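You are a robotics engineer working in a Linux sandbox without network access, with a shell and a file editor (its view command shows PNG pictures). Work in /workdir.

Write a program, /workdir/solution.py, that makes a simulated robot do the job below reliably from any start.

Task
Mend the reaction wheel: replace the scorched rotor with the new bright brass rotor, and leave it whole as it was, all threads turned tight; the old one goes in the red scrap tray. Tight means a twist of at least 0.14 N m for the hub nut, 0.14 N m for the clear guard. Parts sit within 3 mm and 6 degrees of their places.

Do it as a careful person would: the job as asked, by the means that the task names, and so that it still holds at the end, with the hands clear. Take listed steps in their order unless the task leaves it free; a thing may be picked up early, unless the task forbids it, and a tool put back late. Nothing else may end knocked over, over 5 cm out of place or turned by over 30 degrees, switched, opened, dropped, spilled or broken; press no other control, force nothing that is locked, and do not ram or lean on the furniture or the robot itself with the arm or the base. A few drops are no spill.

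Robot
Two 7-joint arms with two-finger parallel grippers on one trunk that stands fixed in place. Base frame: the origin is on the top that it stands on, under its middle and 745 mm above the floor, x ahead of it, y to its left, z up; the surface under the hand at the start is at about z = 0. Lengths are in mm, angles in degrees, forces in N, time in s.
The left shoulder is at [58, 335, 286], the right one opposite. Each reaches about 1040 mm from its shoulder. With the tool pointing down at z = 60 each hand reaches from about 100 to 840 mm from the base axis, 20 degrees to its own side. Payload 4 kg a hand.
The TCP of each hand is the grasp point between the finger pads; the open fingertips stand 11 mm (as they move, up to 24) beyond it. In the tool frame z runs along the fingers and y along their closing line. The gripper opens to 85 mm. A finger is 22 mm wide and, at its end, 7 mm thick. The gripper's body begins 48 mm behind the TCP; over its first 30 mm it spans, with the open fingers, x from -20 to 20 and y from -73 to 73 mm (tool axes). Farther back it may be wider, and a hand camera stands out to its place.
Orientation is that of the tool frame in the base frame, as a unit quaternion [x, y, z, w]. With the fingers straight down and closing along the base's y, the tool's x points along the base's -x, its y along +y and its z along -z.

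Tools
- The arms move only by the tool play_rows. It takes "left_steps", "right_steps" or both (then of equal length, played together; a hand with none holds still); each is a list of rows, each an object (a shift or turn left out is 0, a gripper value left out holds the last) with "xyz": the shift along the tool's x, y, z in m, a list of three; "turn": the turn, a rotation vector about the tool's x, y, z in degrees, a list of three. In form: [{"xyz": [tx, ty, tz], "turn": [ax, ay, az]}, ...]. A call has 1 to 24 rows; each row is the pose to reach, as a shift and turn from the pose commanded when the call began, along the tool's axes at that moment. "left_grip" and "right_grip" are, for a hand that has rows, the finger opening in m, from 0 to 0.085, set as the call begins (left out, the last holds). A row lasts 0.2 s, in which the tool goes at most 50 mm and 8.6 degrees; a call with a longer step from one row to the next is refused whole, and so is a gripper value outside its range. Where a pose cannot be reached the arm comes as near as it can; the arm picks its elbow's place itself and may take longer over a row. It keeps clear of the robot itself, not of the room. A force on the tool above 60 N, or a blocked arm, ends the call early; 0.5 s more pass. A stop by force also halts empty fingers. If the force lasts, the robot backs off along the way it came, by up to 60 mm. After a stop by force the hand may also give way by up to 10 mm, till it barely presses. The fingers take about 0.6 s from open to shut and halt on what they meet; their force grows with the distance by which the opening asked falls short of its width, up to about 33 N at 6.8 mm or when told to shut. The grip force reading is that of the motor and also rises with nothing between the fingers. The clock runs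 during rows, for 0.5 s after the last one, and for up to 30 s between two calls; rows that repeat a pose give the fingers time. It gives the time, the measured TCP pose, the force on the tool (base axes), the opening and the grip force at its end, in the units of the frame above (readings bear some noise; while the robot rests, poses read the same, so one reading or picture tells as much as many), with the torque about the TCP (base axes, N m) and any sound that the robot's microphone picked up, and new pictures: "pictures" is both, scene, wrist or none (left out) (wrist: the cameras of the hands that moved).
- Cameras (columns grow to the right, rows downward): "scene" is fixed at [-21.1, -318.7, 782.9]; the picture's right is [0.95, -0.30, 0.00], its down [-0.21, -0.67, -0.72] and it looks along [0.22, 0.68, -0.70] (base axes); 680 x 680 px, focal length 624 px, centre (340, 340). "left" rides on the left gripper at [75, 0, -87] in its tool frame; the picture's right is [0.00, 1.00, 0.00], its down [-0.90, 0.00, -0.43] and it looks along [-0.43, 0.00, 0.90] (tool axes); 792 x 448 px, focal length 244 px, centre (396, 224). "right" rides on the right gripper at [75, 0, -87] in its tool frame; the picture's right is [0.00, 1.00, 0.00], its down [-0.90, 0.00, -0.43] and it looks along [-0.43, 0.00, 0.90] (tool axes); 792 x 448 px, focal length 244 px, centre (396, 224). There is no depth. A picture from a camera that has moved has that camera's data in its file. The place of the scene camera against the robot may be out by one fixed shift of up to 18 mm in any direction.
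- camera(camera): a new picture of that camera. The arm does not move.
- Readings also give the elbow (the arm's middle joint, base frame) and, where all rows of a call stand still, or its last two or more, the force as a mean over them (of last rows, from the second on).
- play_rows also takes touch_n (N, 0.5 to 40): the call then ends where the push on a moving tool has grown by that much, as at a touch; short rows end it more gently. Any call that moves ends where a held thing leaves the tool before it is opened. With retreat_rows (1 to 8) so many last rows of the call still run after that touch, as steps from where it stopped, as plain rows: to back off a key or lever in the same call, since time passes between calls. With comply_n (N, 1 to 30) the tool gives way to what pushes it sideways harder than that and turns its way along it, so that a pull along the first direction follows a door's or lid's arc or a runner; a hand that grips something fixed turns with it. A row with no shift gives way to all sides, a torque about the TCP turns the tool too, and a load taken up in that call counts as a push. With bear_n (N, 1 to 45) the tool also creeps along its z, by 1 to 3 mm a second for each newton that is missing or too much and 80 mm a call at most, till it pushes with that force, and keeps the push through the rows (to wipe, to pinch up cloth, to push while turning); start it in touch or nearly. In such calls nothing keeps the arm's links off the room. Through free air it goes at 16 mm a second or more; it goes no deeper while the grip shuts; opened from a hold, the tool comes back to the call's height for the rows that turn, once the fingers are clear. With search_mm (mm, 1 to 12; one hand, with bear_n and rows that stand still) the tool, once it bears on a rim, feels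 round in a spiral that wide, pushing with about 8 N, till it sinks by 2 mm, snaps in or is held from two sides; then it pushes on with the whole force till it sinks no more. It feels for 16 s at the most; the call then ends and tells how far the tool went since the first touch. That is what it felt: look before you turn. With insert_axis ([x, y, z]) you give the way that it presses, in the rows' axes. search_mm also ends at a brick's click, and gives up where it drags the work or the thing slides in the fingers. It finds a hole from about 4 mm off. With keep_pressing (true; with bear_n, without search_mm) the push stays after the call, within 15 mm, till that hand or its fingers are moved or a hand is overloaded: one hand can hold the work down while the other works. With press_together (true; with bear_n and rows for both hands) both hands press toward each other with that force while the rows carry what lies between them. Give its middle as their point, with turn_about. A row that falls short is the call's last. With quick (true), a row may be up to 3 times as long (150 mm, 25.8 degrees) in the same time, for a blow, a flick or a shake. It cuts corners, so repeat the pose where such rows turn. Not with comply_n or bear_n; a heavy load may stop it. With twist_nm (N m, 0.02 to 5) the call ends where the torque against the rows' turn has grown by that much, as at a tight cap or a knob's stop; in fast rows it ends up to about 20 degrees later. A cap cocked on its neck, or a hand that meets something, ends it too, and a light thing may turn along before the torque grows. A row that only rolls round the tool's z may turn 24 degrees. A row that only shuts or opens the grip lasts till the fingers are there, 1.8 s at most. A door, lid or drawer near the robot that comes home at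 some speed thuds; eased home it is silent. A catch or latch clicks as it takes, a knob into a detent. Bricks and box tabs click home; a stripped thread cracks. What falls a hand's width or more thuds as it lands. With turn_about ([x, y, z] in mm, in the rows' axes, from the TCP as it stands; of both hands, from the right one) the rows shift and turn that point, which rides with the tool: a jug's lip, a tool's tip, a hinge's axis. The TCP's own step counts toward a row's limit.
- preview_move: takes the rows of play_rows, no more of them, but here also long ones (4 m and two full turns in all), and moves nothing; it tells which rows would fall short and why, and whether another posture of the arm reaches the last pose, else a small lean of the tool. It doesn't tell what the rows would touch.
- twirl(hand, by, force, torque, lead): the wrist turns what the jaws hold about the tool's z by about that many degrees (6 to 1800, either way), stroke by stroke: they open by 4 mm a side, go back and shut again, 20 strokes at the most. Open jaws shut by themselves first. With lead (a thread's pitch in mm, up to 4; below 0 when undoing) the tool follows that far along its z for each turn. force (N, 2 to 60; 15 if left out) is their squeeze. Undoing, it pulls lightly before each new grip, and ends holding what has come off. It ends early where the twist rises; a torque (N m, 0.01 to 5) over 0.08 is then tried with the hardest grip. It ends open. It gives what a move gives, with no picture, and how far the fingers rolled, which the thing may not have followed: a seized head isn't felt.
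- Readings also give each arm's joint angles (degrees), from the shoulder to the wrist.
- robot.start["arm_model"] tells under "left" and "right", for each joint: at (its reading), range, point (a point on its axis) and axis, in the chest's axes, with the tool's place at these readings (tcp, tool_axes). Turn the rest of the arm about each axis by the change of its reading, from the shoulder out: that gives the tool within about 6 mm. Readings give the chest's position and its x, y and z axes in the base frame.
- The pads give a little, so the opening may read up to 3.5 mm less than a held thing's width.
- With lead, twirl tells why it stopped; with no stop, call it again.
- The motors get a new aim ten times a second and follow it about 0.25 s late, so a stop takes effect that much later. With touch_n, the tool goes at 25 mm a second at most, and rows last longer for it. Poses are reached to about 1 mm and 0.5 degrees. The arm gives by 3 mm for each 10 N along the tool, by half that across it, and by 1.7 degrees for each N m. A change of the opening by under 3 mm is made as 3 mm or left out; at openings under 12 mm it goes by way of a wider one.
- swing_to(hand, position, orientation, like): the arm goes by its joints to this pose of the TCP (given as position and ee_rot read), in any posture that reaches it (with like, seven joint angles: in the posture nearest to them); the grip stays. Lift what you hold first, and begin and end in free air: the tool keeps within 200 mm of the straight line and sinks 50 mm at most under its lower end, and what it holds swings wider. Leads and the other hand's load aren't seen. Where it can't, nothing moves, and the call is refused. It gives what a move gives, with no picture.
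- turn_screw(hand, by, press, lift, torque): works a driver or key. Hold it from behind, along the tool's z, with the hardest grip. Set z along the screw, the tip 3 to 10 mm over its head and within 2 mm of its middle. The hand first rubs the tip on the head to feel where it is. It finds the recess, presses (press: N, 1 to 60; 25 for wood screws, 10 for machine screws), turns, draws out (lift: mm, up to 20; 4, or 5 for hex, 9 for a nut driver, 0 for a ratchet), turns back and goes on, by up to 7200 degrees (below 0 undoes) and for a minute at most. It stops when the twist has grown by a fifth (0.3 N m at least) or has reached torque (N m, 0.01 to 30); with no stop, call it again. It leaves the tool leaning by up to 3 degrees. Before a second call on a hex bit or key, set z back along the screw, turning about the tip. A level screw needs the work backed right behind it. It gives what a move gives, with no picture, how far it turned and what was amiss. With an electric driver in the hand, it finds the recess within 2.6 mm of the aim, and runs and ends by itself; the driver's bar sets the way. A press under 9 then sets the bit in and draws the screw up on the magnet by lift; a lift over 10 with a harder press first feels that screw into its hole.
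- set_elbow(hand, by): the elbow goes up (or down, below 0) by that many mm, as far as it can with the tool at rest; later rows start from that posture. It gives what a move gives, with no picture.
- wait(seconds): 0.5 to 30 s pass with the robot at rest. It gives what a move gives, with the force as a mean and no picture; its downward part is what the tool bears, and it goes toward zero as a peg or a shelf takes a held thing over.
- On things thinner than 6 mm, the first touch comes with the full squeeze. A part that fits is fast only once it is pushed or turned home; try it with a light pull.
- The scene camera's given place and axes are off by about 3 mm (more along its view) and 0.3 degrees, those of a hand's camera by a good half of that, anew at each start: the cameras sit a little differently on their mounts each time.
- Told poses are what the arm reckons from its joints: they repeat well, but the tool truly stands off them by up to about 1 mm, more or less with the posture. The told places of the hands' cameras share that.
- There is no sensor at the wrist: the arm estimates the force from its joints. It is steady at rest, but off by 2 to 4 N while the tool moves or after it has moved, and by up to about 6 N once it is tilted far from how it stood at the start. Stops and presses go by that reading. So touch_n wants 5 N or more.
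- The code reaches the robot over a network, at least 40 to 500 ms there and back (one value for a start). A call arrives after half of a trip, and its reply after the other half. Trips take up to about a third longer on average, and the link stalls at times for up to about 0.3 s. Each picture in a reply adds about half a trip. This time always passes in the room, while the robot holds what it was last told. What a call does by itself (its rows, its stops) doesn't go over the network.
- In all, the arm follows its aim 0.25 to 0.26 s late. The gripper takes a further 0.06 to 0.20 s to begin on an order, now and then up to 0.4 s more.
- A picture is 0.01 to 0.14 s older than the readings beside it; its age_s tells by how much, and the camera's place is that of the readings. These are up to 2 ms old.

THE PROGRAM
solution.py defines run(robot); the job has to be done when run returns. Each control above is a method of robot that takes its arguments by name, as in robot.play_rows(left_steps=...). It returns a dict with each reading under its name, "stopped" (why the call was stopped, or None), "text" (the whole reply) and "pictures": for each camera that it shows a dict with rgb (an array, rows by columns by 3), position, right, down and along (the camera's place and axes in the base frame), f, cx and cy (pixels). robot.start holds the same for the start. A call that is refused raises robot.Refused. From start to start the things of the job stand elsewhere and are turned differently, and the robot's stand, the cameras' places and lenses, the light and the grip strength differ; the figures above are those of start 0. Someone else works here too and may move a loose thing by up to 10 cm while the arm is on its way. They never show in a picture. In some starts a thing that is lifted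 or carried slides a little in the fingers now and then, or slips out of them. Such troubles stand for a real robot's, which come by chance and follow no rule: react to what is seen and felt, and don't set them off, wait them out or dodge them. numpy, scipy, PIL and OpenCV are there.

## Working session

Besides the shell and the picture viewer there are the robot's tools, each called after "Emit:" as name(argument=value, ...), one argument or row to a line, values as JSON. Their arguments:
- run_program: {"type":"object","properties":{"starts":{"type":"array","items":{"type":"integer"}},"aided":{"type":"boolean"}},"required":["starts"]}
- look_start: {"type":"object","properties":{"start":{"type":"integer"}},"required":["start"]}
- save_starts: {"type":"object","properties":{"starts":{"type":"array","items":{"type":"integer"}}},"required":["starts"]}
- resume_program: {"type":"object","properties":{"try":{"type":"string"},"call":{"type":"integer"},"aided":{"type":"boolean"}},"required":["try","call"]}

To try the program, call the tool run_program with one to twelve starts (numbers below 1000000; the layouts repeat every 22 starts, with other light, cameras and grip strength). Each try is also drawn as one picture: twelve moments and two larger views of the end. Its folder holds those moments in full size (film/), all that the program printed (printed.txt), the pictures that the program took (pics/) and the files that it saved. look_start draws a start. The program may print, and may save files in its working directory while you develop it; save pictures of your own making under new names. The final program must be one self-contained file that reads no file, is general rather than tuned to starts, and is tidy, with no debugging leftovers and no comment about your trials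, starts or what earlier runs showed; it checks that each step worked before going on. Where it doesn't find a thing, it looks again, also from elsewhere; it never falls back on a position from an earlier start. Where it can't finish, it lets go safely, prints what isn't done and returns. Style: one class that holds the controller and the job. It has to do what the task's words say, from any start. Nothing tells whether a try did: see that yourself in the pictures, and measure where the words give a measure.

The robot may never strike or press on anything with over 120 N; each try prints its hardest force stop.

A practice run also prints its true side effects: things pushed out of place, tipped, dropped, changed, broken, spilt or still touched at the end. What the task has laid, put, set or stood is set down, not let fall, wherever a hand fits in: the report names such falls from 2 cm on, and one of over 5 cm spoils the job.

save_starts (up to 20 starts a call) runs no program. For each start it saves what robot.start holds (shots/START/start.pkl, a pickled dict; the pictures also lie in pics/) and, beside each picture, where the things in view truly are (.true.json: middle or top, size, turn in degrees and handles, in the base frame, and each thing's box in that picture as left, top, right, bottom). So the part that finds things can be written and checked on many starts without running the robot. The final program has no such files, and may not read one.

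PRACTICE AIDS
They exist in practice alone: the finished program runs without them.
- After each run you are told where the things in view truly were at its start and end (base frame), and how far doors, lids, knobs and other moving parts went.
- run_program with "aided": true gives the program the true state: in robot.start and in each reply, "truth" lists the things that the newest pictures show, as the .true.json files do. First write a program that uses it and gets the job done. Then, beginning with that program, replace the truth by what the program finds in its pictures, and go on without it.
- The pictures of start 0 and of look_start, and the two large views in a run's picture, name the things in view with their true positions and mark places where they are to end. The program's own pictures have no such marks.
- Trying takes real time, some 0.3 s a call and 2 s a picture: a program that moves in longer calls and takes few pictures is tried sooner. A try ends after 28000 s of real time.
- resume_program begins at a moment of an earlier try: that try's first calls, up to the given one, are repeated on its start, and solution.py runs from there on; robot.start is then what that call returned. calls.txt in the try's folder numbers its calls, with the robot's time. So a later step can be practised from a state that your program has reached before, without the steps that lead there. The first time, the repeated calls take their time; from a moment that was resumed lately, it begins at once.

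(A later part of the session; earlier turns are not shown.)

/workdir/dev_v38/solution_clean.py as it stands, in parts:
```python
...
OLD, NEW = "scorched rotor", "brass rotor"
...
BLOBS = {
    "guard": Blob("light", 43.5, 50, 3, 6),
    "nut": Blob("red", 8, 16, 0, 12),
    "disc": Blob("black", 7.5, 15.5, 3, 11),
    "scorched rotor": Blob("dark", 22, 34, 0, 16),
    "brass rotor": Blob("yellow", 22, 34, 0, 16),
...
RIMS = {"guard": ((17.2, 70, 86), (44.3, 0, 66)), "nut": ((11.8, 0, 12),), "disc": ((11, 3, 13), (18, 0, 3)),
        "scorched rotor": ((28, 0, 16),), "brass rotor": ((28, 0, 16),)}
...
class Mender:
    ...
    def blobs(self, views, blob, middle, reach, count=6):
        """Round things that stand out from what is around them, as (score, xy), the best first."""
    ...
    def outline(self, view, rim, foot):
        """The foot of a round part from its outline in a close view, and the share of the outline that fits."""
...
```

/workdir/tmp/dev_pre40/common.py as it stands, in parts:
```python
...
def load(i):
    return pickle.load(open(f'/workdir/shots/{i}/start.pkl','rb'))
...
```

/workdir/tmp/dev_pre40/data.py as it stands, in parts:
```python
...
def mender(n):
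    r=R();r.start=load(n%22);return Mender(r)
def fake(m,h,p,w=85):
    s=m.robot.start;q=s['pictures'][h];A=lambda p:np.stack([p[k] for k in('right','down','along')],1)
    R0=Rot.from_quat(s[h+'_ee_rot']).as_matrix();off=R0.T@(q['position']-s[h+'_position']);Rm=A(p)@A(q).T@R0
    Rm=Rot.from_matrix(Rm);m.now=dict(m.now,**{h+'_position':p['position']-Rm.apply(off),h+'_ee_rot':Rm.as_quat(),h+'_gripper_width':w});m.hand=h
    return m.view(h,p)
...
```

Emit:
run_program(
  starts=[240,241,242,243,244,245,246,247,248,249,250,251],
)

```text
start 240: the program ran to its end; ended at 946 s after 460 calls; force stops 0; side effects: none; picture: runs/038_start240/film.png
truly, at the start (base frame, mm): wheel motor base middle [175.0, 239.0, 34.0], turned -46.0 degrees; bright brass rotor middle [2.0, 174.0, 8.0], turned -65.0 degrees; encoder disc middle [175.0, 239.0, 52.0], turned -46.0 degrees; hub nut middle [175.0, 239.0, 65.0], turned -46.0 degrees; clear guard middle [175.0, 239.0, 55.0], turned -46.0 degrees; scorched rotor middle [175.0, 239.0, 38.0], turned -46.0 degrees; scrap top [254.0, 404.0, 4.0], turned -164.0 degrees; leaflet middle [344.0, 119.0, 133.0], turned -142.0 degrees; red scrap tray middle [254.0, 404.0, 15.0], turned -164.0 degrees
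truly, at the end (base frame, mm): wheel motor base middle [173.0, 243.0, 34.0], turned -52.0 degrees; bright brass rotor middle [173.0, 243.0, 38.0], turned -126.0 degrees; encoder disc middle [173.0, 243.0, 52.0], turned -32.0 degrees; hub nut middle [173.0, 243.0, 65.0], turned 15.0 degrees; clear guard middle [173.0, 243.0, 55.0], turned -3.0 degrees; scorched rotor middle [251.0, 405.0, 12.0], turned 25.0 degrees; scrap top [254.0, 404.0, 4.0], turned -164.0 degrees
The wheel is mended.

start 241: the program ran to its end; ended at 855 s after 462 calls; force stops 0; side effects: none; picture: runs/038_start241/film.png
truly, at the start (base frame, mm): wheel motor base middle [162.0, 194.0, 34.0], turned -132.0 degrees; bright brass rotor middle [211.0, 346.0, 8.0], turned -18.0 degrees; encoder disc middle [162.0, 194.0, 52.0], turned -132.0 degrees; hub nut middle [162.0, 194.0, 65.0], turned -132.0 degrees; clear guard middle [162.0, 194.0, 55.0], turned -132.0 degrees; scorched rotor middle [162.0, 194.0, 38.0], turned -132.0 degrees; scrap top [334.0, 483.0, 4.0], turned -122.0 degrees; leaflet middle [438.0, 51.0, 133.0], turned -140.0 degrees; red scrap tray middle [334.0, 483.0, 15.0], turned -122.0 degrees
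truly, at the end (base frame, mm): wheel motor base middle [159.0, 196.0, 34.0], turned -132.0 degrees; bright brass rotor middle [158.0, 196.0, 38.0], turned -40.0 degrees; encoder disc middle [158.0, 196.0, 52.0], turned -122.0 degrees; hub nut middle [159.0, 196.0, 65.0], turned -13.0 degrees; clear guard middle [159.0, 196.0, 55.0], turned -124.0 degrees; scorched rotor middle [332.0, 485.0, 12.0], turned -74.0 degrees; scrap top [334.0, 483.0, 4.0], turned -122.0 degrees
Setback: the fingers didn't get the brass rotor
The wheel is mended.

start 242: the program ran to its end; ended at 895 s after 467 calls; force stops 0; side effects: none; picture: runs/038_start242/film.png
truly, at the start (base frame, mm): wheel motor base middle [189.0, 367.0, 34.0], turned -99.0 degrees; bright brass rotor middle [166.0, 67.0, 8.0], turned 88.0 degrees; encoder disc middle [189.0, 367.0, 52.0], turned -99.0 degrees; hub nut middle [189.0, 367.0, 65.0], turned -99.0 degrees; clear guard middle [189.0, 367.0, 55.0], turned -99.0 degrees; scorched rotor middle [189.0, 367.0, 38.0], turned -99.0 degrees; scrap top [75.0, 195.0, 4.0], turned 14.0 degrees; leaflet middle [402.0, 346.0, 133.0], turned -82.0 degrees; red scrap tray middle [75.0, 195.0, 15.0], turned 14.0 degrees; bronze filter middle [355.0, -305.0, 22.0], turned -90.0 degrees
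truly, at the end (base frame, mm): wheel motor base middle [186.0, 372.0, 34.0], turned -104.0 degrees; bright brass rotor middle [186.0, 372.0, 38.0], turned 89.0 degrees; encoder disc middle [186.0, 372.0, 52.0], turned -82.0 degrees; hub nut middle [186.0, 372.0, 65.0], turned 11.0 degrees; clear guard middle [186.0, 372.0, 55.0], turned -68.0 degrees; scorched rotor middle [74.0, 199.0, 12.0], turned 156.0 degrees; scrap top [75.0, 195.0, 4.0], turned 14.0 degrees; bronze filter middle [355.0, -305.0, 22.0], turned -90.0 degrees
Setback: the guard left the fingers
The wheel is mended.

start 243: the program ran to its end; ended at 1026 s after 464 calls; force stops 0; side effects: none; picture: runs/038_start243/film.png
truly, at the start (base frame, mm): wheel motor base middle [249.0, 186.0, 34.0], turned -112.0 degrees; bright brass rotor middle [29.0, 200.0, 8.0], turned 84.0 degrees; encoder disc middle [249.0, 186.0, 52.0], turned -112.0 degrees; hub nut middle [249.0, 186.0, 65.0], turned -112.0 degrees; clear guard middle [249.0, 186.0, 55.0], turned -112.0 degrees; scorched rotor middle [249.0, 186.0, 38.0], turned -112.0 degrees; scrap top [371.0, 427.0, 4.0], turned -118.0 degrees; leaflet middle [383.0, -12.0, 133.0], turned -126.0 degrees; red scrap tray middle [371.0, 427.0, 15.0], turned -118.0 degrees
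truly, at the end (base frame, mm): wheel motor base middle [251.0, 186.0, 34.0], turned -113.0 degrees; bright brass rotor middle [251.0, 186.0, 38.0], turned 89.0 degrees; encoder disc middle [251.0, 186.0, 52.0], turned -102.0 degrees; hub nut middle [251.0, 186.0, 65.0], turned 33.0 degrees; clear guard middle [251.0, 186.0, 55.0], turned -62.0 degrees; scorched rotor middle [375.0, 428.0, 12.0], turned -82.0 degrees; scrap top [371.0, 427.0, 4.0], turned -118.0 degrees; leaflet middle [383.0, -12.0, 133.0], turned -126.0 degrees
The wheel is mended.

start 244: the program ran to its end; ended at 1050 s after 623 calls; force stops 0; side effects: none; picture: runs/038_start244/film.png
truly, at the start (base frame, mm): wheel motor base middle [53.0, -179.0, 34.0], turned 92.0 degrees; bright brass rotor middle [170.0, -223.0, 8.0], turned -48.0 degrees; encoder disc middle [53.0, -179.0, 52.0], turned 92.0 degrees; hub nut middle [53.0, -179.0, 65.0], turned 92.0 degrees; clear guard middle [53.0, -179.0, 55.0], turned 92.0 degrees; scorched rotor middle [53.0, -179.0, 38.0], turned 92.0 degrees; scrap top [208.0, -478.0, 4.0], turned 67.0 degrees; red scrap tray middle [208.0, -478.0, 15.0], turned 67.0 degrees
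truly, at the end (base frame, mm): wheel motor base middle [52.0, -182.0, 34.0], turned 89.0 degrees; bright brass rotor middle [52.0, -182.0, 38.0], turned 169.0 degrees; encoder disc middle [52.0, -182.0, 52.0], turned 94.0 degrees; hub nut middle [52.0, -182.0, 65.0], turned 129.0 degrees; clear guard middle [52.0, -182.0, 55.0], turned 127.0 degrees; scorched rotor middle [210.0, -479.0, 12.0], turned 106.0 degrees; scrap top [208.0, -478.0, 4.0], turned 67.0 degrees; red scrap tray middle [208.0, -478.0, 15.0], turned 67.0 degrees
Setback: the fingers didn't get the disc
The wheel is mended.

start 245: the program ran to its end; ended at 925 s after 457 calls; force stops 0; side effects: none; picture: runs/038_start245/film.png
truly, at the start (base frame, mm): wheel motor base middle [247.0, 320.0, 34.0], turned -174.0 degrees; bright brass rotor middle [78.0, 194.0, 8.0], turned 75.0 degrees; encoder disc middle [247.0, 320.0, 52.0], turned -174.0 degrees; hub nut middle [247.0, 320.0, 65.0], turned -174.0 degrees; clear guard middle [247.0, 320.0, 55.0], turned -174.0 degrees; scorched rotor middle [247.0, 320.0, 38.0], turned -174.0 degrees; scrap top [340.0, 503.0, 4.0], turned -132.0 degrees; leaflet middle [366.0, 100.0, 133.0], turned -144.0 degrees; red scrap tray middle [340.0, 503.0, 15.0], turned -132.0 degrees
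truly, at the end (base frame, mm): wheel motor base middle [247.0, 316.0, 34.0], turned 179.0 degrees; bright brass rotor middle [247.0, 317.0, 38.0], turned 6.0 degrees; encoder disc middle [247.0, 317.0, 52.0], turned -158.0 degrees; hub nut middle [247.0, 316.0, 65.0], turned -58.0 degrees; clear guard middle [247.0, 316.0, 55.0], turned -170.0 degrees; scorched rotor middle [338.0, 505.0, 12.0], turned 96.0 degrees; scrap top [340.0, 503.0, 4.0], turned -132.0 degrees
Setback: the nut left the fingers
The wheel is mended.

start 246: the program ran to its end; ended at 810 s after 457 calls; force stops 0; side effects: none; picture: runs/038_start246/film.png
truly, at the start (base frame, mm): wheel motor base middle [179.0, 140.0, 34.0], turned -119.0 degrees; bright brass rotor middle [11.0, 160.0, 8.0], turned 31.0 degrees; encoder disc middle [179.0, 140.0, 52.0], turned -119.0 degrees; clear guard middle [179.0, 140.0, 55.0], turned -119.0 degrees; scorched rotor middle [179.0, 140.0, 38.0], turned -119.0 degrees; scrap top [209.0, 342.0, 4.0], turned 133.0 degrees; leaflet middle [474.0, 152.0, 133.0], turned -74.0 degrees; bronze filter middle [355.0, -305.0, 22.0], turned -90.0 degrees; red scrap tray middle [209.0, 342.0, 15.0], turned 133.0 degrees
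truly, at the end (base frame, mm): wheel motor base middle [182.0, 145.0, 34.0], turned -121.0 degrees; bright brass rotor middle [182.0, 145.0, 38.0], turned -6.0 degrees; encoder disc middle [182.0, 145.0, 52.0], turned -129.0 degrees; hub nut middle [182.0, 145.0, 65.0], turned -8.0 degrees; clear guard middle [182.0, 145.0, 55.0], turned -75.0 degrees; scorched rotor middle [210.0, 345.0, 12.0], turned -131.0 degrees; scrap top [209.0, 342.0, 4.0], turned 133.0 degrees; bronze filter middle [355.0, -305.0, 22.0], turned -90.0 degrees
Setback: the guard left the fingers
Setback: the disc left the fingers
The wheel is mended.

start 247: the program ran to its end; ended at 1023 s after 478 calls; force stops 0; side effects: none; picture: runs/038_start247/film.png
truly, at the start (base frame, mm): wheel motor base middle [140.0, 85.0, 34.0], turned -70.0 degrees; bright brass rotor middle [55.0, 203.0, 8.0], turned -16.0 degrees; encoder disc middle [140.0, 85.0, 52.0], turned -70.0 degrees; clear guard middle [140.0, 85.0, 55.0], turned -70.0 degrees; scorched rotor middle [140.0, 85.0, 38.0], turned -70.0 degrees; scrap top [284.0, 310.0, 4.0], turned -105.0 degrees; leaflet middle [393.0, 18.0, 133.0], turned -132.0 degrees; top tool chest drawer middle [844.0, 641.0, 112.0], slid to 0.0 (shut 0.0, open 375.0); microfibre cloth middle [918.0, 566.0, 223.0], its own corners [[1155.0, 575.0, 223.0], [916.0, 793.0, 224.0], [693.0, 558.0, 223.0], [932.0, 341.0, 225.0]], 100% lying open; red scrap tray middle [284.0, 310.0, 15.0], turned -105.0 degrees
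truly, at the end (base frame, mm): wheel motor base middle [141.0, 83.0, 34.0], turned -71.0 degrees; bright brass rotor middle [141.0, 83.0, 38.0], turned -137.0 degrees; encoder disc middle [141.0, 83.0, 52.0], turned -76.0 degrees; hub nut middle [141.0, 83.0, 65.0], turned 58.0 degrees; clear guard middle [141.0, 83.0, 55.0], turned -64.0 degrees; scorched rotor middle [285.0, 309.0, 12.0], turned -102.0 degrees; scrap top [284.0, 310.0, 4.0], turned -105.0 degrees; leaflet middle [393.0, 18.0, 133.0], turned -132.0 degrees
truly, parts that move: top tool chest drawer slides from 0 (shut) to 375 (open) mm: 0 at the start, 0 to 0 on the way, 0 at the end
The wheel is mended.

start 248: the program ran to its end; ended at 1066 s after 499 calls; force stops 0; side effects: none; picture: runs/038_start248/film.png
truly, at the start (base frame, mm): wheel motor base middle [179.0, 223.0, 34.0], turned -168.0 degrees; bright brass rotor middle [8.0, 184.0, 8.0], turned 39.0 degrees; encoder disc middle [179.0, 223.0, 52.0], turned -168.0 degrees; hub nut middle [179.0, 223.0, 65.0], turned -168.0 degrees; clear guard middle [179.0, 223.0, 55.0], turned -168.0 degrees; scorched rotor middle [179.0, 223.0, 38.0], turned -168.0 degrees; scrap top [301.0, 400.0, 4.0], turned -159.0 degrees; leaflet middle [426.0, 6.0, 133.0], turned -121.0 degrees; red scrap tray middle [301.0, 400.0, 15.0], turned -159.0 degrees
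truly, at the end (base frame, mm): wheel motor base middle [186.0, 218.0, 34.0], turned -169.0 degrees; bright brass rotor middle [185.0, 218.0, 38.0], turned -78.0 degrees; encoder disc middle [185.0, 218.0, 52.0], turned -168.0 degrees; hub nut middle [186.0, 218.0, 65.0], turned -27.0 degrees; clear guard middle [186.0, 218.0, 55.0], turned -126.0 degrees; scorched rotor middle [302.0, 398.0, 12.0], turned -147.0 degrees; scrap top [301.0, 400.0, 4.0], turned -159.0 degrees
Setback: the nut left the fingers
Setback: the brass rotor left the fingers
Setback: the nut left the fingers
The wheel is mended.

start 249: the program ran to its end; ended at 937 s after 463 calls; force stops 0; side effects: none; picture: runs/038_start249/film.png
truly, at the start (base frame, mm): wheel motor base middle [282.0, 233.0, 34.0], turned 171.0 degrees; bright brass rotor middle [171.0, 362.0, 8.0], turned 55.0 degrees; encoder disc middle [282.0, 233.0, 52.0], turned 171.0 degrees; hub nut middle [282.0, 233.0, 65.0], turned 171.0 degrees; clear guard middle [282.0, 233.0, 55.0], turned 171.0 degrees; scorched rotor middle [282.0, 233.0, 38.0], turned 171.0 degrees; scrap top [365.0, 411.0, 4.0], turned -149.0 degrees; leaflet middle [462.0, 51.0, 133.0], turned -142.0 degrees; red scrap tray middle [365.0, 411.0, 15.0], turned -149.0 degrees
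truly, at the end (base frame, mm): wheel motor base middle [286.0, 233.0, 34.0], turned 171.0 degrees; bright brass rotor middle [286.0, 233.0, 38.0], turned 146.0 degrees; encoder disc middle [286.0, 233.0, 52.0], turned -176.0 degrees; hub nut middle [286.0, 233.0, 65.0], turned -73.0 degrees; clear guard middle [286.0, 233.0, 55.0], turned 180.0 degrees; scorched rotor middle [365.0, 412.0, 12.0], turned 160.0 degrees; scrap top [365.0, 411.0, 4.0], turned -149.0 degrees
The wheel is mended.

start 250: the program ran to its end; ended at 869 s after 458 calls; force stops 0; side effects: none; picture: runs/038_start250/film.png
truly, at the start (base frame, mm): wheel motor base middle [258.0, 322.0, 34.0], turned -120.0 degrees; encoder disc middle [258.0, 322.0, 52.0], turned -120.0 degrees; hub nut middle [258.0, 322.0, 65.0], turned -120.0 degrees; clear guard middle [258.0, 322.0, 55.0], turned -120.0 degrees; scorched rotor middle [258.0, 322.0, 38.0], turned -120.0 degrees; scrap top [337.0, 516.0, 4.0], turned -119.0 degrees; leaflet middle [370.0, 82.0, 133.0], turned -126.0 degrees; red scrap tray middle [337.0, 516.0, 15.0], turned -119.0 degrees
truly, at the end (base frame, mm): wheel motor base middle [256.0, 324.0, 34.0], turned -124.0 degrees; bright brass rotor middle [255.0, 324.0, 38.0], turned -87.0 degrees; encoder disc middle [255.0, 324.0, 52.0], turned -147.0 degrees; hub nut middle [256.0, 324.0, 65.0], turned -21.0 degrees; clear guard middle [256.0, 324.0, 55.0], turned -114.0 degrees; scorched rotor middle [334.0, 520.0, 12.0], turned -24.0 degrees; scrap top [337.0, 516.0, 4.0], turned -119.0 degrees
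The wheel is mended.

start 251: the program ran to its end; ended at 869 s after 450 calls; force stops 0; side effects: none; picture: runs/038_start251/film.png
truly, at the start (base frame, mm): wheel motor base middle [140.0, 21.0, 34.0], turned 98.0 degrees; bright brass rotor middle [278.0, 0.0, 8.0], turned 72.0 degrees; encoder disc middle [140.0, 21.0, 52.0], turned 98.0 degrees; clear guard middle [140.0, 21.0, 55.0], turned 98.0 degrees; scorched rotor middle [140.0, 21.0, 38.0], turned 98.0 degrees; scrap top [148.0, -182.0, 4.0], turned 93.0 degrees; red scrap tray middle [148.0, -182.0, 15.0], turned 93.0 degrees
truly, at the end (base frame, mm): wheel motor base middle [141.0, 21.0, 34.0], turned 98.0 degrees; bright brass rotor middle [142.0, 21.0, 38.0], turned 46.0 degrees; encoder disc middle [141.0, 21.0, 52.0], turned 88.0 degrees; hub nut middle [141.0, 21.0, 65.0], turned -140.0 degrees; clear guard middle [141.0, 21.0, 55.0], turned 105.0 degrees; scorched rotor middle [148.0, -183.0, 12.0], turned 19.0 degrees; scrap top [148.0, -182.0, 4.0], turned 93.0 degrees; microfibre cloth middle [-199.0, -899.0, 223.0], its own corners [[-360.0, -1073.0, 223.0], [-37.0, -1058.0, 224.0], [-45.0, -735.0, 223.0], [-368.0, -750.0, 225.0]], 100% lying open; top tool chest drawer middle [-94.0, -900.0, 112.0], slid to 0.0 (shut 0.0, open 375.0)
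truly, parts that move: top tool chest drawer slides from 0 (shut) to 375 (open) mm: 0 at the start, 0 to 0 on the way, 0 at the end
The wheel is mended.
```

View /workdir/runs/038_start248/film.png

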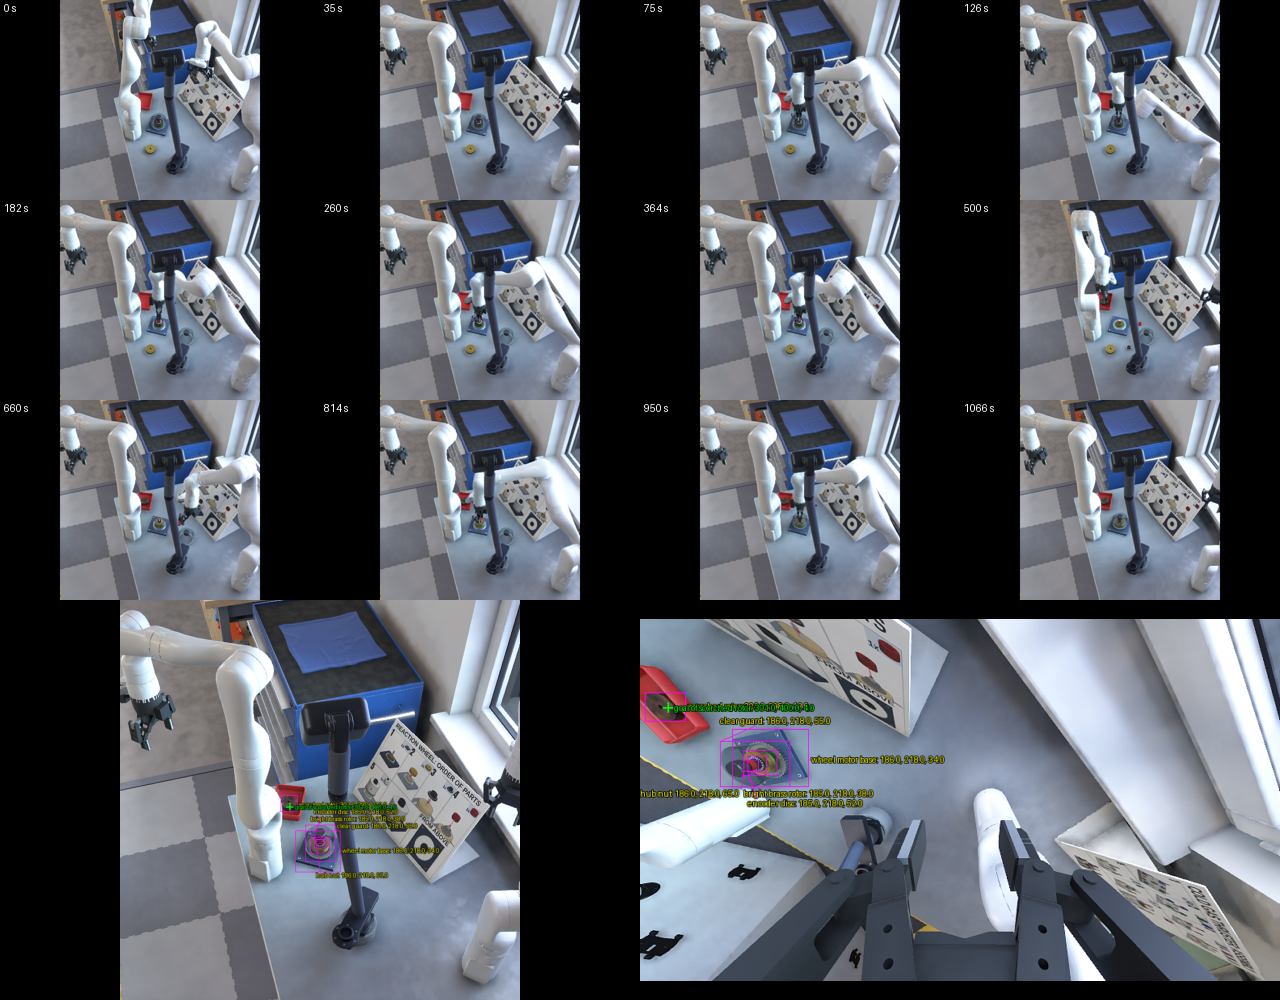

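```bash
cd /workdir; cmp solution.py dev_v38/solution_clean.py && echo same; head -12 runs/038_start248/calls.txt | cut -c1-160; grep -il 'fall\|thud' runs/038_*/calls.txt runs/038_*/printed.txt | head
```

```text
same
1 1.1 s play_rows
2 2.4 s play_rows
3 2.9 s preview_move
4 6.6 s play_rows
5 10.3 s play_rows
6 10.7 s camera
7 11.2 s camera
8 11.9 s preview_move
9 15.6 s play_rows
10 19.1 s play_rows
11 19.5 s camera
12 20.3 s preview_move
```

Emit:
run_program(
  starts=[252,253,254,255,256,257,258,259,260,261,262,263],
)

```text
start 252: the program ran to its end; ended at 824 s after 473 calls; force stops 0; side effects: none; picture: runs/039_start252/film.png
truly, at the start (base frame, mm): wheel motor base middle [1.0, -583.0, 34.0], turned 104.0 degrees; bright brass rotor middle [239.0, -321.0, 8.0], turned 146.0 degrees; encoder disc middle [1.0, -583.0, 52.0], turned 104.0 degrees; clear guard middle [1.0, -583.0, 55.0], turned 104.0 degrees; scorched rotor middle [1.0, -583.0, 38.0], turned 104.0 degrees; red scrap tray middle [161.0, -551.0, 15.0], turned 83.0 degrees
truly, at the end (base frame, mm): wheel motor base middle [1.0, -588.0, 34.0], turned 103.0 degrees; bright brass rotor middle [1.0, -588.0, 38.0], turned 22.0 degrees; encoder disc middle [1.0, -588.0, 52.0], turned 126.0 degrees; clear guard middle [1.0, -588.0, 55.0], turned 111.0 degrees; scorched rotor middle [161.0, -552.0, 12.0], turned -162.0 degrees; scrap top [161.0, -551.0, 4.0], turned 83.0 degrees; red scrap tray middle [161.0, -551.0, 15.0], turned 83.0 degrees
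The wheel is mended.

start 253: the program ran to its end; ended at 985 s after 515 calls; force stops 0; side effects: none; picture: runs/039_start253/film.png
truly, at the start (base frame, mm): wheel motor base middle [261.0, 220.0, 34.0], turned -177.0 degrees; bright brass rotor middle [112.0, 146.0, 8.0], turned 42.0 degrees; encoder disc middle [261.0, 220.0, 52.0], turned -177.0 degrees; hub nut middle [261.0, 220.0, 65.0], turned -177.0 degrees; clear guard middle [261.0, 220.0, 55.0], turned -177.0 degrees; scorched rotor middle [261.0, 220.0, 38.0], turned -177.0 degrees; scrap top [354.0, 411.0, 4.0], turned -144.0 degrees; leaflet middle [519.0, 118.0, 133.0], turned -122.0 degrees; red scrap tray middle [354.0, 411.0, 15.0], turned -144.0 degrees
truly, at the end (base frame, mm): wheel motor base middle [259.0, 224.0, 34.0], turned -177.0 degrees; bright brass rotor middle [259.0, 224.0, 38.0], turned -96.0 degrees; encoder disc middle [259.0, 224.0, 52.0], turned -156.0 degrees; hub nut middle [259.0, 224.0, 65.0], turned -54.0 degrees; clear guard middle [259.0, 224.0, 55.0], turned -132.0 degrees; scorched rotor middle [355.0, 413.0, 12.0], turned -164.0 degrees; scrap top [354.0, 411.0, 4.0], turned -144.0 degrees
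Setback: the fingers didn't get the brass rotor
The wheel is mended.

start 254: the program ran to its end; ended at 863 s after 469 calls; force stops 0; side effects: none; picture: runs/039_start254/film.png
truly, at the start (base frame, mm): wheel motor base middle [265.0, 308.0, 34.0], turned -102.0 degrees; bright brass rotor middle [66.0, 172.0, 8.0], turned 22.0 degrees; encoder disc middle [265.0, 308.0, 52.0], turned -102.0 degrees; hub nut middle [265.0, 308.0, 65.0], turned -102.0 degrees; clear guard middle [265.0, 308.0, 55.0], turned -102.0 degrees; scorched rotor middle [265.0, 308.0, 38.0], turned -102.0 degrees; scrap top [276.0, 576.0, 4.0], turned -140.0 degrees; leaflet middle [472.0, 185.0, 133.0], turned -139.0 degrees; red scrap tray middle [276.0, 576.0, 15.0], turned -140.0 degrees
truly, at the end (base frame, mm): wheel motor base middle [262.0, 307.0, 34.0], turned -104.0 degrees; bright brass rotor middle [262.0, 307.0, 38.0], turned -61.0 degrees; encoder disc middle [262.0, 307.0, 52.0], turned -82.0 degrees; hub nut middle [262.0, 307.0, 65.0], turned -98.0 degrees; clear guard middle [262.0, 307.0, 55.0], turned 22.0 degrees; scorched rotor middle [275.0, 579.0, 12.0], turned -66.0 degrees; scrap top [276.0, 576.0, 4.0], turned -140.0 degrees; window sash middle [379.0, -474.0, 720.0], turned to 0.0 degrees (shut 0.0, open 80.0)
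truly, parts that move: window sash turns from 0 (shut) to 80 (open) degrees: 0 at the start, 0 to 0 on the way, 0 at the end
The wheel is mended.

start 255: the program ran to its end; ended at 816 s after 424 calls; force stops 0; side effects: none; picture: runs/039_start255/film.png
truly, at the start (base frame, mm): wheel motor base middle [6.0, -141.0, 34.0], turned 87.0 degrees; bright brass rotor middle [212.0, -161.0, 8.0], turned -111.0 degrees; encoder disc middle [6.0, -141.0, 52.0], turned 87.0 degrees; clear guard middle [6.0, -141.0, 55.0], turned 87.0 degrees; scorched rotor middle [6.0, -141.0, 38.0], turned 87.0 degrees; scrap top [233.0, -354.0, 4.0], turned 95.0 degrees; red scrap tray middle [233.0, -354.0, 15.0], turned 95.0 degrees
truly, at the end (base frame, mm): wheel motor base middle [9.0, -142.0, 34.0], turned 81.0 degrees; bright brass rotor middle [9.0, -142.0, 38.0], turned -138.0 degrees; encoder disc middle [9.0, -142.0, 52.0], turned 82.0 degrees; hub nut middle [9.0, -142.0, 65.0], turned -148.0 degrees; clear guard middle [9.0, -142.0, 55.0], turned 92.0 degrees; scorched rotor middle [230.0, -348.0, 12.0], turned 153.0 degrees; scrap top [233.0, -354.0, 4.0], turned 95.0 degrees
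The wheel is mended.

start 256: the program ran to its end; ended at 900 s after 455 calls; force stops 0; side effects: none; picture: runs/039_start256/film.png
truly, at the start (base frame, mm): wheel motor base middle [344.0, 312.0, 34.0], turned -105.0 degrees; bright brass rotor middle [40.0, 132.0, 8.0], turned -12.0 degrees; encoder disc middle [344.0, 312.0, 52.0], turned -105.0 degrees; hub nut middle [344.0, 312.0, 65.0], turned -105.0 degrees; clear guard middle [344.0, 312.0, 55.0], turned -105.0 degrees; scorched rotor middle [344.0, 312.0, 38.0], turned -105.0 degrees; scrap top [306.0, 542.0, 4.0], turned -125.0 degrees; leaflet middle [474.0, 79.0, 133.0], turned -134.0 degrees; red scrap tray middle [306.0, 542.0, 15.0], turned -125.0 degrees
truly, at the end (base frame, mm): wheel motor base middle [346.0, 312.0, 34.0], turned -105.0 degrees; bright brass rotor middle [346.0, 312.0, 38.0], turned -14.0 degrees; encoder disc middle [346.0, 312.0, 52.0], turned -125.0 degrees; hub nut middle [346.0, 312.0, 65.0], turned 20.0 degrees; clear guard middle [346.0, 312.0, 55.0], turned -97.0 degrees; scorched rotor middle [303.0, 544.0, 12.0], turned -116.0 degrees; scrap top [306.0, 542.0, 4.0], turned -125.0 degrees
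The wheel is mended.

start 257: the program ran to its end; ended at 1003 s after 505 calls; force stops 0; side effects: none; picture: runs/039_start257/film.png
truly, at the start (base frame, mm): wheel motor base middle [330.0, 275.0, 34.0], turned -112.0 degrees; bright brass rotor middle [67.0, 192.0, 8.0], turned 27.0 degrees; encoder disc middle [330.0, 275.0, 52.0], turned -112.0 degrees; hub nut middle [330.0, 275.0, 65.0], turned -112.0 degrees; clear guard middle [330.0, 275.0, 55.0], turned -112.0 degrees; scorched rotor middle [330.0, 275.0, 38.0], turned -112.0 degrees; scrap top [218.0, 415.0, 4.0], turned -144.0 degrees; leaflet middle [501.0, 124.0, 133.0], turned -144.0 degrees; red scrap tray middle [218.0, 415.0, 15.0], turned -144.0 degrees; window handle middle [484.0, -334.0, 532.0], turned to 0.0 degrees (shut 0.0, open 90.0)
truly, at the end (base frame, mm): wheel motor base middle [329.0, 273.0, 34.0], turned -112.0 degrees; bright brass rotor middle [329.0, 273.0, 38.0], turned 112.0 degrees; encoder disc middle [329.0, 273.0, 52.0], turned -128.0 degrees; hub nut middle [329.0, 273.0, 65.0], turned -103.0 degrees; clear guard middle [329.0, 273.0, 55.0], turned -59.0 degrees; scorched rotor middle [215.0, 415.0, 12.0], turned -138.0 degrees; scrap top [218.0, 415.0, 4.0], turned -144.0 degrees; window handle middle [484.0, -334.0, 532.0], turned to 0.0 degrees (shut 0.0, open 90.0)
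truly, parts that move: window handle turns from 0 (shut) to 90 (open) degrees: 0 at the start, 0 to 0 on the way, 0 at the end
Setback: the brass rotor left the fingers
The wheel is mended.

start 258: the program ran to its end; ended at 882 s after 466 calls; force stops 0; side effects: none; picture: runs/039_start258/film.png
truly, at the start (base frame, mm): wheel motor base middle [358.0, 367.0, 34.0], turned -162.0 degrees; bright brass rotor middle [175.0, 240.0, 8.0], turned -117.0 degrees; encoder disc middle [358.0, 367.0, 52.0], turned -162.0 degrees; hub nut middle [358.0, 367.0, 65.0], turned -162.0 degrees; clear guard middle [358.0, 367.0, 55.0], turned -162.0 degrees; scorched rotor middle [358.0, 367.0, 38.0], turned -162.0 degrees; scrap top [309.0, 598.0, 4.0], turned -104.0 degrees; leaflet middle [508.0, 171.0, 133.0], turned -142.0 degrees; red scrap tray middle [309.0, 598.0, 15.0], turned -104.0 degrees
truly, at the end (base frame, mm): wheel motor base middle [359.0, 367.0, 34.0], turned -161.0 degrees; bright brass rotor middle [359.0, 367.0, 38.0], turned -35.0 degrees; encoder disc middle [359.0, 366.0, 52.0], turned 167.0 degrees; hub nut middle [359.0, 367.0, 65.0], turned -129.0 degrees; clear guard middle [359.0, 367.0, 55.0], turned -151.0 degrees; scorched rotor middle [311.0, 599.0, 12.0], turned -157.0 degrees; scrap top [309.0, 598.0, 4.0], turned -104.0 degrees; window sash middle [379.0, -474.0, 720.0], turned to 0.0 degrees (shut 0.0, open 80.0)
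truly, parts that move: window sash turns from 0 (shut) to 80 (open) degrees: 0 at the start, 0 to 0 on the way, 0 at the end
Setback: the nut left the fingers
The wheel is mended.

start 259: the program ran to its end; ended at 922 s after 485 calls; force stops 0; side effects: none; picture: runs/039_start259/film.png
truly, at the start (base frame, mm): wheel motor base middle [243.0, 153.0, 34.0], turned -116.0 degrees; bright brass rotor middle [93.0, -20.0, 8.0], turned -10.0 degrees; encoder disc middle [243.0, 153.0, 52.0], turned -116.0 degrees; hub nut middle [243.0, 153.0, 65.0], turned -116.0 degrees; clear guard middle [243.0, 153.0, 55.0], turned -116.0 degrees; scorched rotor middle [243.0, 153.0, 38.0], turned -116.0 degrees; scrap top [70.0, 134.0, 4.0], turned 103.0 degrees; leaflet middle [492.0, 202.0, 133.0], turned -88.0 degrees
truly, at the end (base frame, mm): wheel motor base middle [243.0, 151.0, 34.0], turned -116.0 degrees; bright brass rotor middle [243.0, 151.0, 38.0], turned 151.0 degrees; encoder disc middle [243.0, 151.0, 52.0], turned -100.0 degrees; hub nut middle [243.0, 151.0, 65.0], turned -78.0 degrees; clear guard middle [243.0, 151.0, 55.0], turned -107.0 degrees; scorched rotor middle [68.0, 131.0, 12.0], turned -165.0 degrees; scrap top [70.0, 134.0, 4.0], turned 103.0 degrees; bronze filter middle [355.0, -405.0, 22.0], turned -90.0 degrees
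The wheel is mended.

start 260: the program ran to its end; ended at 871 s after 493 calls; force stops 0; side effects: none; picture: runs/039_start260/film.png
truly, at the start (base frame, mm): wheel motor base middle [271.0, 233.0, 34.0], turned -111.0 degrees; bright brass rotor middle [59.0, 214.0, 8.0], turned 36.0 degrees; encoder disc middle [271.0, 233.0, 52.0], turned -111.0 degrees; hub nut middle [271.0, 233.0, 65.0], turned -111.0 degrees; clear guard middle [271.0, 233.0, 55.0], turned -111.0 degrees; scorched rotor middle [271.0, 233.0, 38.0], turned -111.0 degrees; scrap top [406.0, 423.0, 4.0], turned -174.0 degrees; leaflet middle [458.0, 48.0, 133.0], turned -153.0 degrees; red scrap tray middle [406.0, 423.0, 15.0], turned -174.0 degrees
truly, at the end (base frame, mm): wheel motor base middle [269.0, 237.0, 34.0], turned -115.0 degrees; bright brass rotor middle [269.0, 237.0, 38.0], turned -37.0 degrees; encoder disc middle [269.0, 237.0, 52.0], turned -122.0 degrees; hub nut middle [269.0, 237.0, 65.0], turned 19.0 degrees; clear guard middle [269.0, 237.0, 55.0], turned -109.0 degrees; scorched rotor middle [410.0, 422.0, 12.0], turned -168.0 degrees; scrap top [406.0, 423.0, 4.0], turned -174.0 degrees
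Setback: the brass rotor left the fingers
Setback: the guard left the fingers
The wheel is mended.

start 261: the program ran to its end; ended at 957 s after 510 calls; force stops 0; side effects: none; picture: runs/039_start261/film.png
truly, at the start (base frame, mm): wheel motor base middle [195.0, 220.0, 34.0], turned -123.0 degrees; bright brass rotor middle [312.0, 331.0, 8.0], turned -27.0 degrees; encoder disc middle [195.0, 220.0, 52.0], turned -123.0 degrees; clear guard middle [195.0, 220.0, 55.0], turned -123.0 degrees; scorched rotor middle [195.0, 220.0, 38.0], turned -123.0 degrees; scrap top [406.0, 453.0, 4.0], turned -143.0 degrees; leaflet middle [449.0, 111.0, 133.0], turned -139.0 degrees; red scrap tray middle [406.0, 453.0, 15.0], turned -143.0 degrees
truly, at the end (base frame, mm): wheel motor base middle [195.0, 216.0, 34.0], turned -125.0 degrees; bright brass rotor middle [196.0, 216.0, 38.0], turned -75.0 degrees; encoder disc middle [196.0, 216.0, 52.0], turned -102.0 degrees; hub nut middle [195.0, 216.0, 65.0], turned -77.0 degrees; clear guard middle [195.0, 216.0, 55.0], turned -118.0 degrees; scorched rotor middle [406.0, 451.0, 12.0], turned -121.0 degrees; scrap top [406.0, 453.0, 4.0], turned -143.0 degrees
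Setback: the fingers didn't get the brass rotor
The wheel is mended.

start 262: the program ran to its end; ended at 875 s after 459 calls; force stops 0; side effects: none; picture: runs/039_start262/film.png
truly, at the start (base frame, mm): wheel motor base middle [175.0, 239.0, 34.0], turned -46.0 degrees; bright brass rotor middle [2.0, 174.0, 8.0], turned -65.0 degrees; encoder disc middle [175.0, 239.0, 52.0], turned -46.0 degrees; hub nut middle [175.0, 239.0, 65.0], turned -46.0 degrees; clear guard middle [175.0, 239.0, 55.0], turned -46.0 degrees; scorched rotor middle [175.0, 239.0, 38.0], turned -46.0 degrees; scrap top [254.0, 404.0, 4.0], turned -164.0 degrees; leaflet middle [344.0, 119.0, 133.0], turned -142.0 degrees; red scrap tray middle [254.0, 404.0, 15.0], turned -164.0 degrees
truly, at the end (base frame, mm): wheel motor base middle [178.0, 248.0, 34.0], turned -60.0 degrees; bright brass rotor middle [179.0, 248.0, 38.0], turned -136.0 degrees; encoder disc middle [178.0, 248.0, 52.0], turned -38.0 degrees; hub nut middle [178.0, 248.0, 65.0], turned 81.0 degrees; clear guard middle [178.0, 248.0, 55.0], turned -7.0 degrees; scorched rotor middle [253.0, 404.0, 12.0], turned 36.0 degrees; scrap top [254.0, 404.0, 4.0], turned -164.0 degrees
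The wheel is mended.

start 263: the program ran to its end; ended at 880 s after 473 calls; force stops 0; side effects: none; picture: runs/039_start263/film.png
truly, at the start (base frame, mm): wheel motor base middle [162.0, 194.0, 34.0], turned -132.0 degrees; bright brass rotor middle [211.0, 346.0, 8.0], turned -18.0 degrees; encoder disc middle [162.0, 194.0, 52.0], turned -132.0 degrees; hub nut middle [162.0, 194.0, 65.0], turned -132.0 degrees; clear guard middle [162.0, 194.0, 55.0], turned -132.0 degrees; scorched rotor middle [162.0, 194.0, 38.0], turned -132.0 degrees; scrap top [334.0, 483.0, 4.0], turned -122.0 degrees; leaflet middle [438.0, 51.0, 133.0], turned -140.0 degrees; red scrap tray middle [334.0, 483.0, 15.0], turned -122.0 degrees
truly, at the end (base frame, mm): wheel motor base middle [164.0, 190.0, 34.0], turned -134.0 degrees; bright brass rotor middle [164.0, 191.0, 38.0], turned -49.0 degrees; encoder disc middle [163.0, 190.0, 52.0], turned -102.0 degrees; hub nut middle [164.0, 190.0, 65.0], turned -115.0 degrees; clear guard middle [164.0, 190.0, 55.0], turned -123.0 degrees; scorched rotor middle [333.0, 485.0, 12.0], turned -77.0 degrees; scrap top [334.0, 483.0, 4.0], turned -122.0 degrees; window handle middle [484.0, -334.0, 532.0], turned to 0.0 degrees (shut 0.0, open 90.0)
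truly, parts that move: window handle turns from 0 (shut) to 90 (open) degrees: 0 at the start, 0 to 0 on the way, 0 at the end
The wheel is mended.
```

```bash
cd /workdir; ls runs/038_start241/pics | head -4; cat runs/038_start241/pics/$(ls runs/038_start241/pics | grep json | sed -n 8p) | head -c 600; echo; sed -n 1,30p dev/data.py; cmp solution.py dev_v38/solution_clean.py && echo same
```

```text
000_left.json
000_left.png
000_right.json
000_right.png
{"position": [233.6, 209.3, 223.1], "right": [0.2418, -0.9704, -0.0055], "down": [-0.8753, -0.2205, 0.4303], "along": [-0.4187, -0.0992, -0.9027], "f": 243.5, "cx": 396.0, "cy": 224.0, "age_s": 0.048}
from common import *
import glob,os
np.set_printoptions(precision=2,suppress=True,linewidth=220)
RUNS=sorted(glob.glob('/workdir/runs/01[45]_start*'),key=lambda d:int(d.split('start')[-1])%22)
LEAF={2:(-242,-310,75),13:(-213,-208,99)}
def get(d):
    n=int(d.split('start')[-1]);P={os.path.basename(f)[:-4]:pickle.load(open(f,'rb')) for f in glob.glob(d+'/*.pkl')}
    T=truth(n%22)
    leaf=LEAF.get(n%22) or ((*T['leaflet']['centre'][:2],T['leaflet']['yaw']) if 'leaflet' in T else None)
    if leaf:
        a=np.radians(leaf[2]+90);leaf=np.array([leaf[0]-96*np.cos(a),leaf[1]-96*np.sin(a),leaf[2]])
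    return n,P,dict(wheel=np.array([*T['wheel motor base']['centre'][:2],T['wheel motor base']['yaw']]),tray=np.array([*T['scrap']['top'][:2],T['scrap']['yaw']]),brass=np.array(T['bright brass rotor']['centre'][:2]),leaf=leaf)
exec(''.join(open(f).read() for f in sorted(glob.glob('/workdir/dev/p_*.py'))))
class R: pass
def mender(n):
    r=R();r.start=load(n%22);return Mender(r)
def fake(m,h,p,w=85):
    s=m.robot.start;q=s['pictures'][h];A=lambda p:np.stack([p[k] for k in('right','down','along')],1)
    R0=Rot.from_quat(s[h+'_ee_rot']).as_matrix();off=R0.T@(q['position']-s[h+'_position']);Rm=A(p)@A(q).T@R0
    Rm=Rot.from_matrix(Rm);m.now=dict(m.now,**{h+'_position':p['position']-Rm.apply(off),h+'_ee_rot':Rm.as_quat(),h+'_gripper_width':w});m.hand=h
    return m.view(h,p)
def view(m,P,k): return fake(m,P[k]['cam'],P[k]['pic'])
same
```

View /workdir/runs/039_start252/film.png

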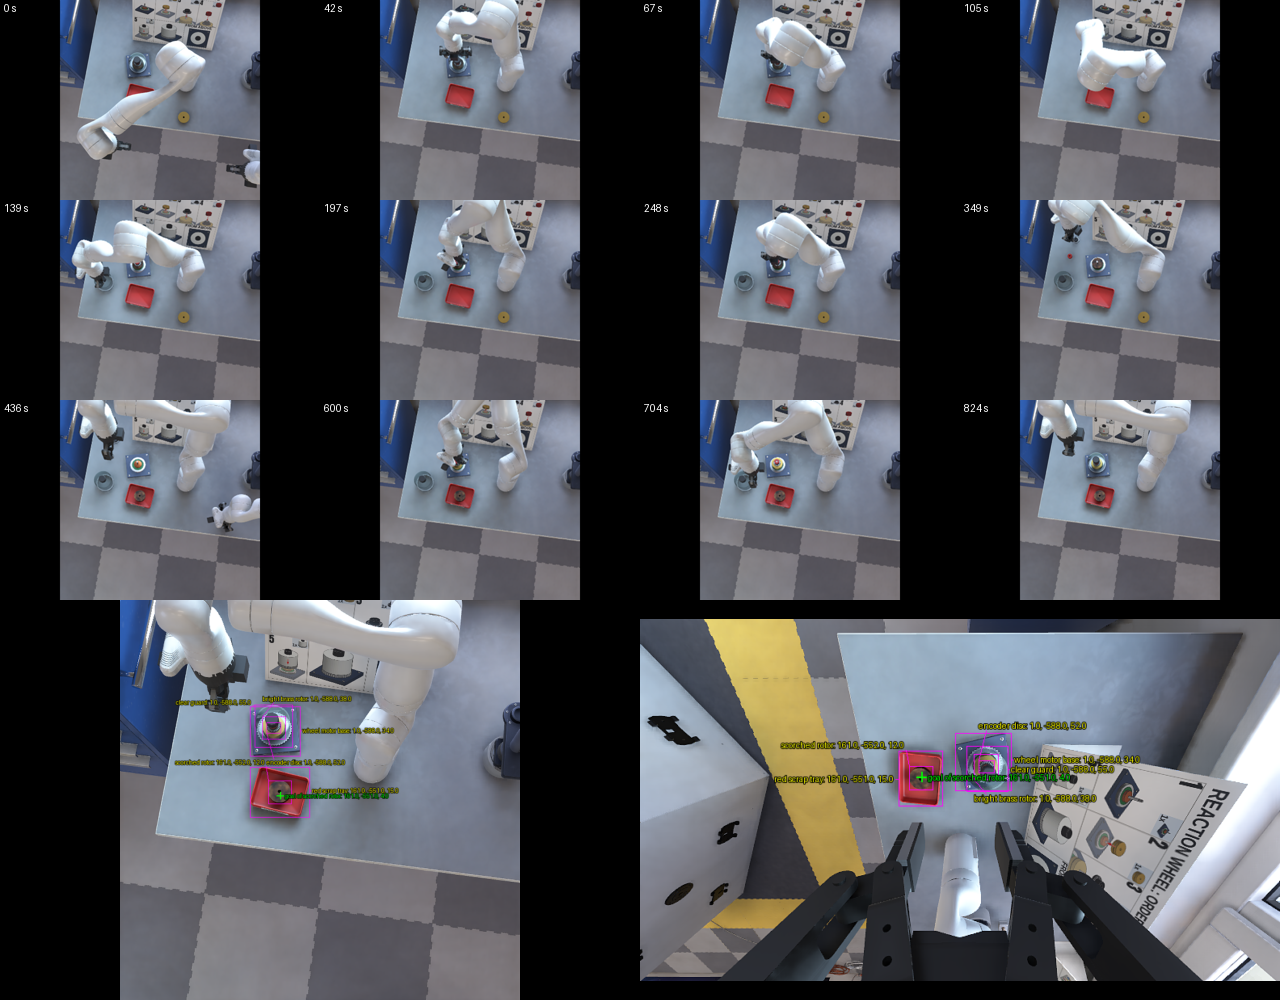

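```bash
cd /workdir/dev; cat > t45.py <<'EOF'
from data import *
import json
for run,name in (('038_start241',NEW),('039_start253',NEW),('039_start261',NEW),('038_start244','disc')):
    n=int(run[-3:]); m=mender(n); out=[]
    for f in sorted(glob.glob(f'/workdir/runs/{run}/pics/*_[lr]*.json')):
        p=json.load(open(f)); 
        if p['position'][2]>330: continue
        p={k:np.array(v) if isinstance(v,list) else v for k,v in p.items()}; p['rgb']=cv2.imread(f[:-4]+'png')[:,:,::-1]
        h=f.split('_')[-1][:-5]; v=fake(m,h,p)
        fits=[m.outline(v,RIMS[name][0],np.r_[xy,0]) for s,xy in m.blobs([v],BLOBS[name],p['position'][:2],140,2) if s>0.08]
        foot,share=max(fits,key=lambda f:f[1],default=(0,0))
        if share>0.7: out.append(f"{os.path.basename(f)[:3]}:({foot[0]:.0f},{foot[1]:.0f})")
    print(run,name,*out)
EOF
python t45.py 2>&1 | tail -5 | cut -c1-600; cd ..; cmp solution.py dev_v38/solution_clean.py && echo same; grep -n -i 'open(\|import \|debug\|truth\|start [0-9]\|trial' solution.py
```

```text
038_start241 brass rotor 026:(206,345) 200:(206,343) 220:(206,343) 246:(344,244) 258:(210,344) 269:(211,345) 272:(211,345) 277:(208,343) 289:(282,294) 292:(283,293)
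039_start253 brass rotor 028:(113,148) 278:(230,64) 306:(113,147) 324:(64,234) 327:(64,233) 349:(216,64)
039_start261 brass rotor 265:(329,238) 279:(314,332) 289:(314,331) 292:(314,332) 297:(311,330) 319:(313,394) 346:(326,237)
038_start244 disc 355:(243,-158) 420:(263,-68) 423:(262,-67)
same
5:import itertools
6:from collections import namedtuple
8:import cv2
9:import numpy as np
10:from scipy.optimize import least_squares
11:from scipy.spatial.transform import Rotation
```

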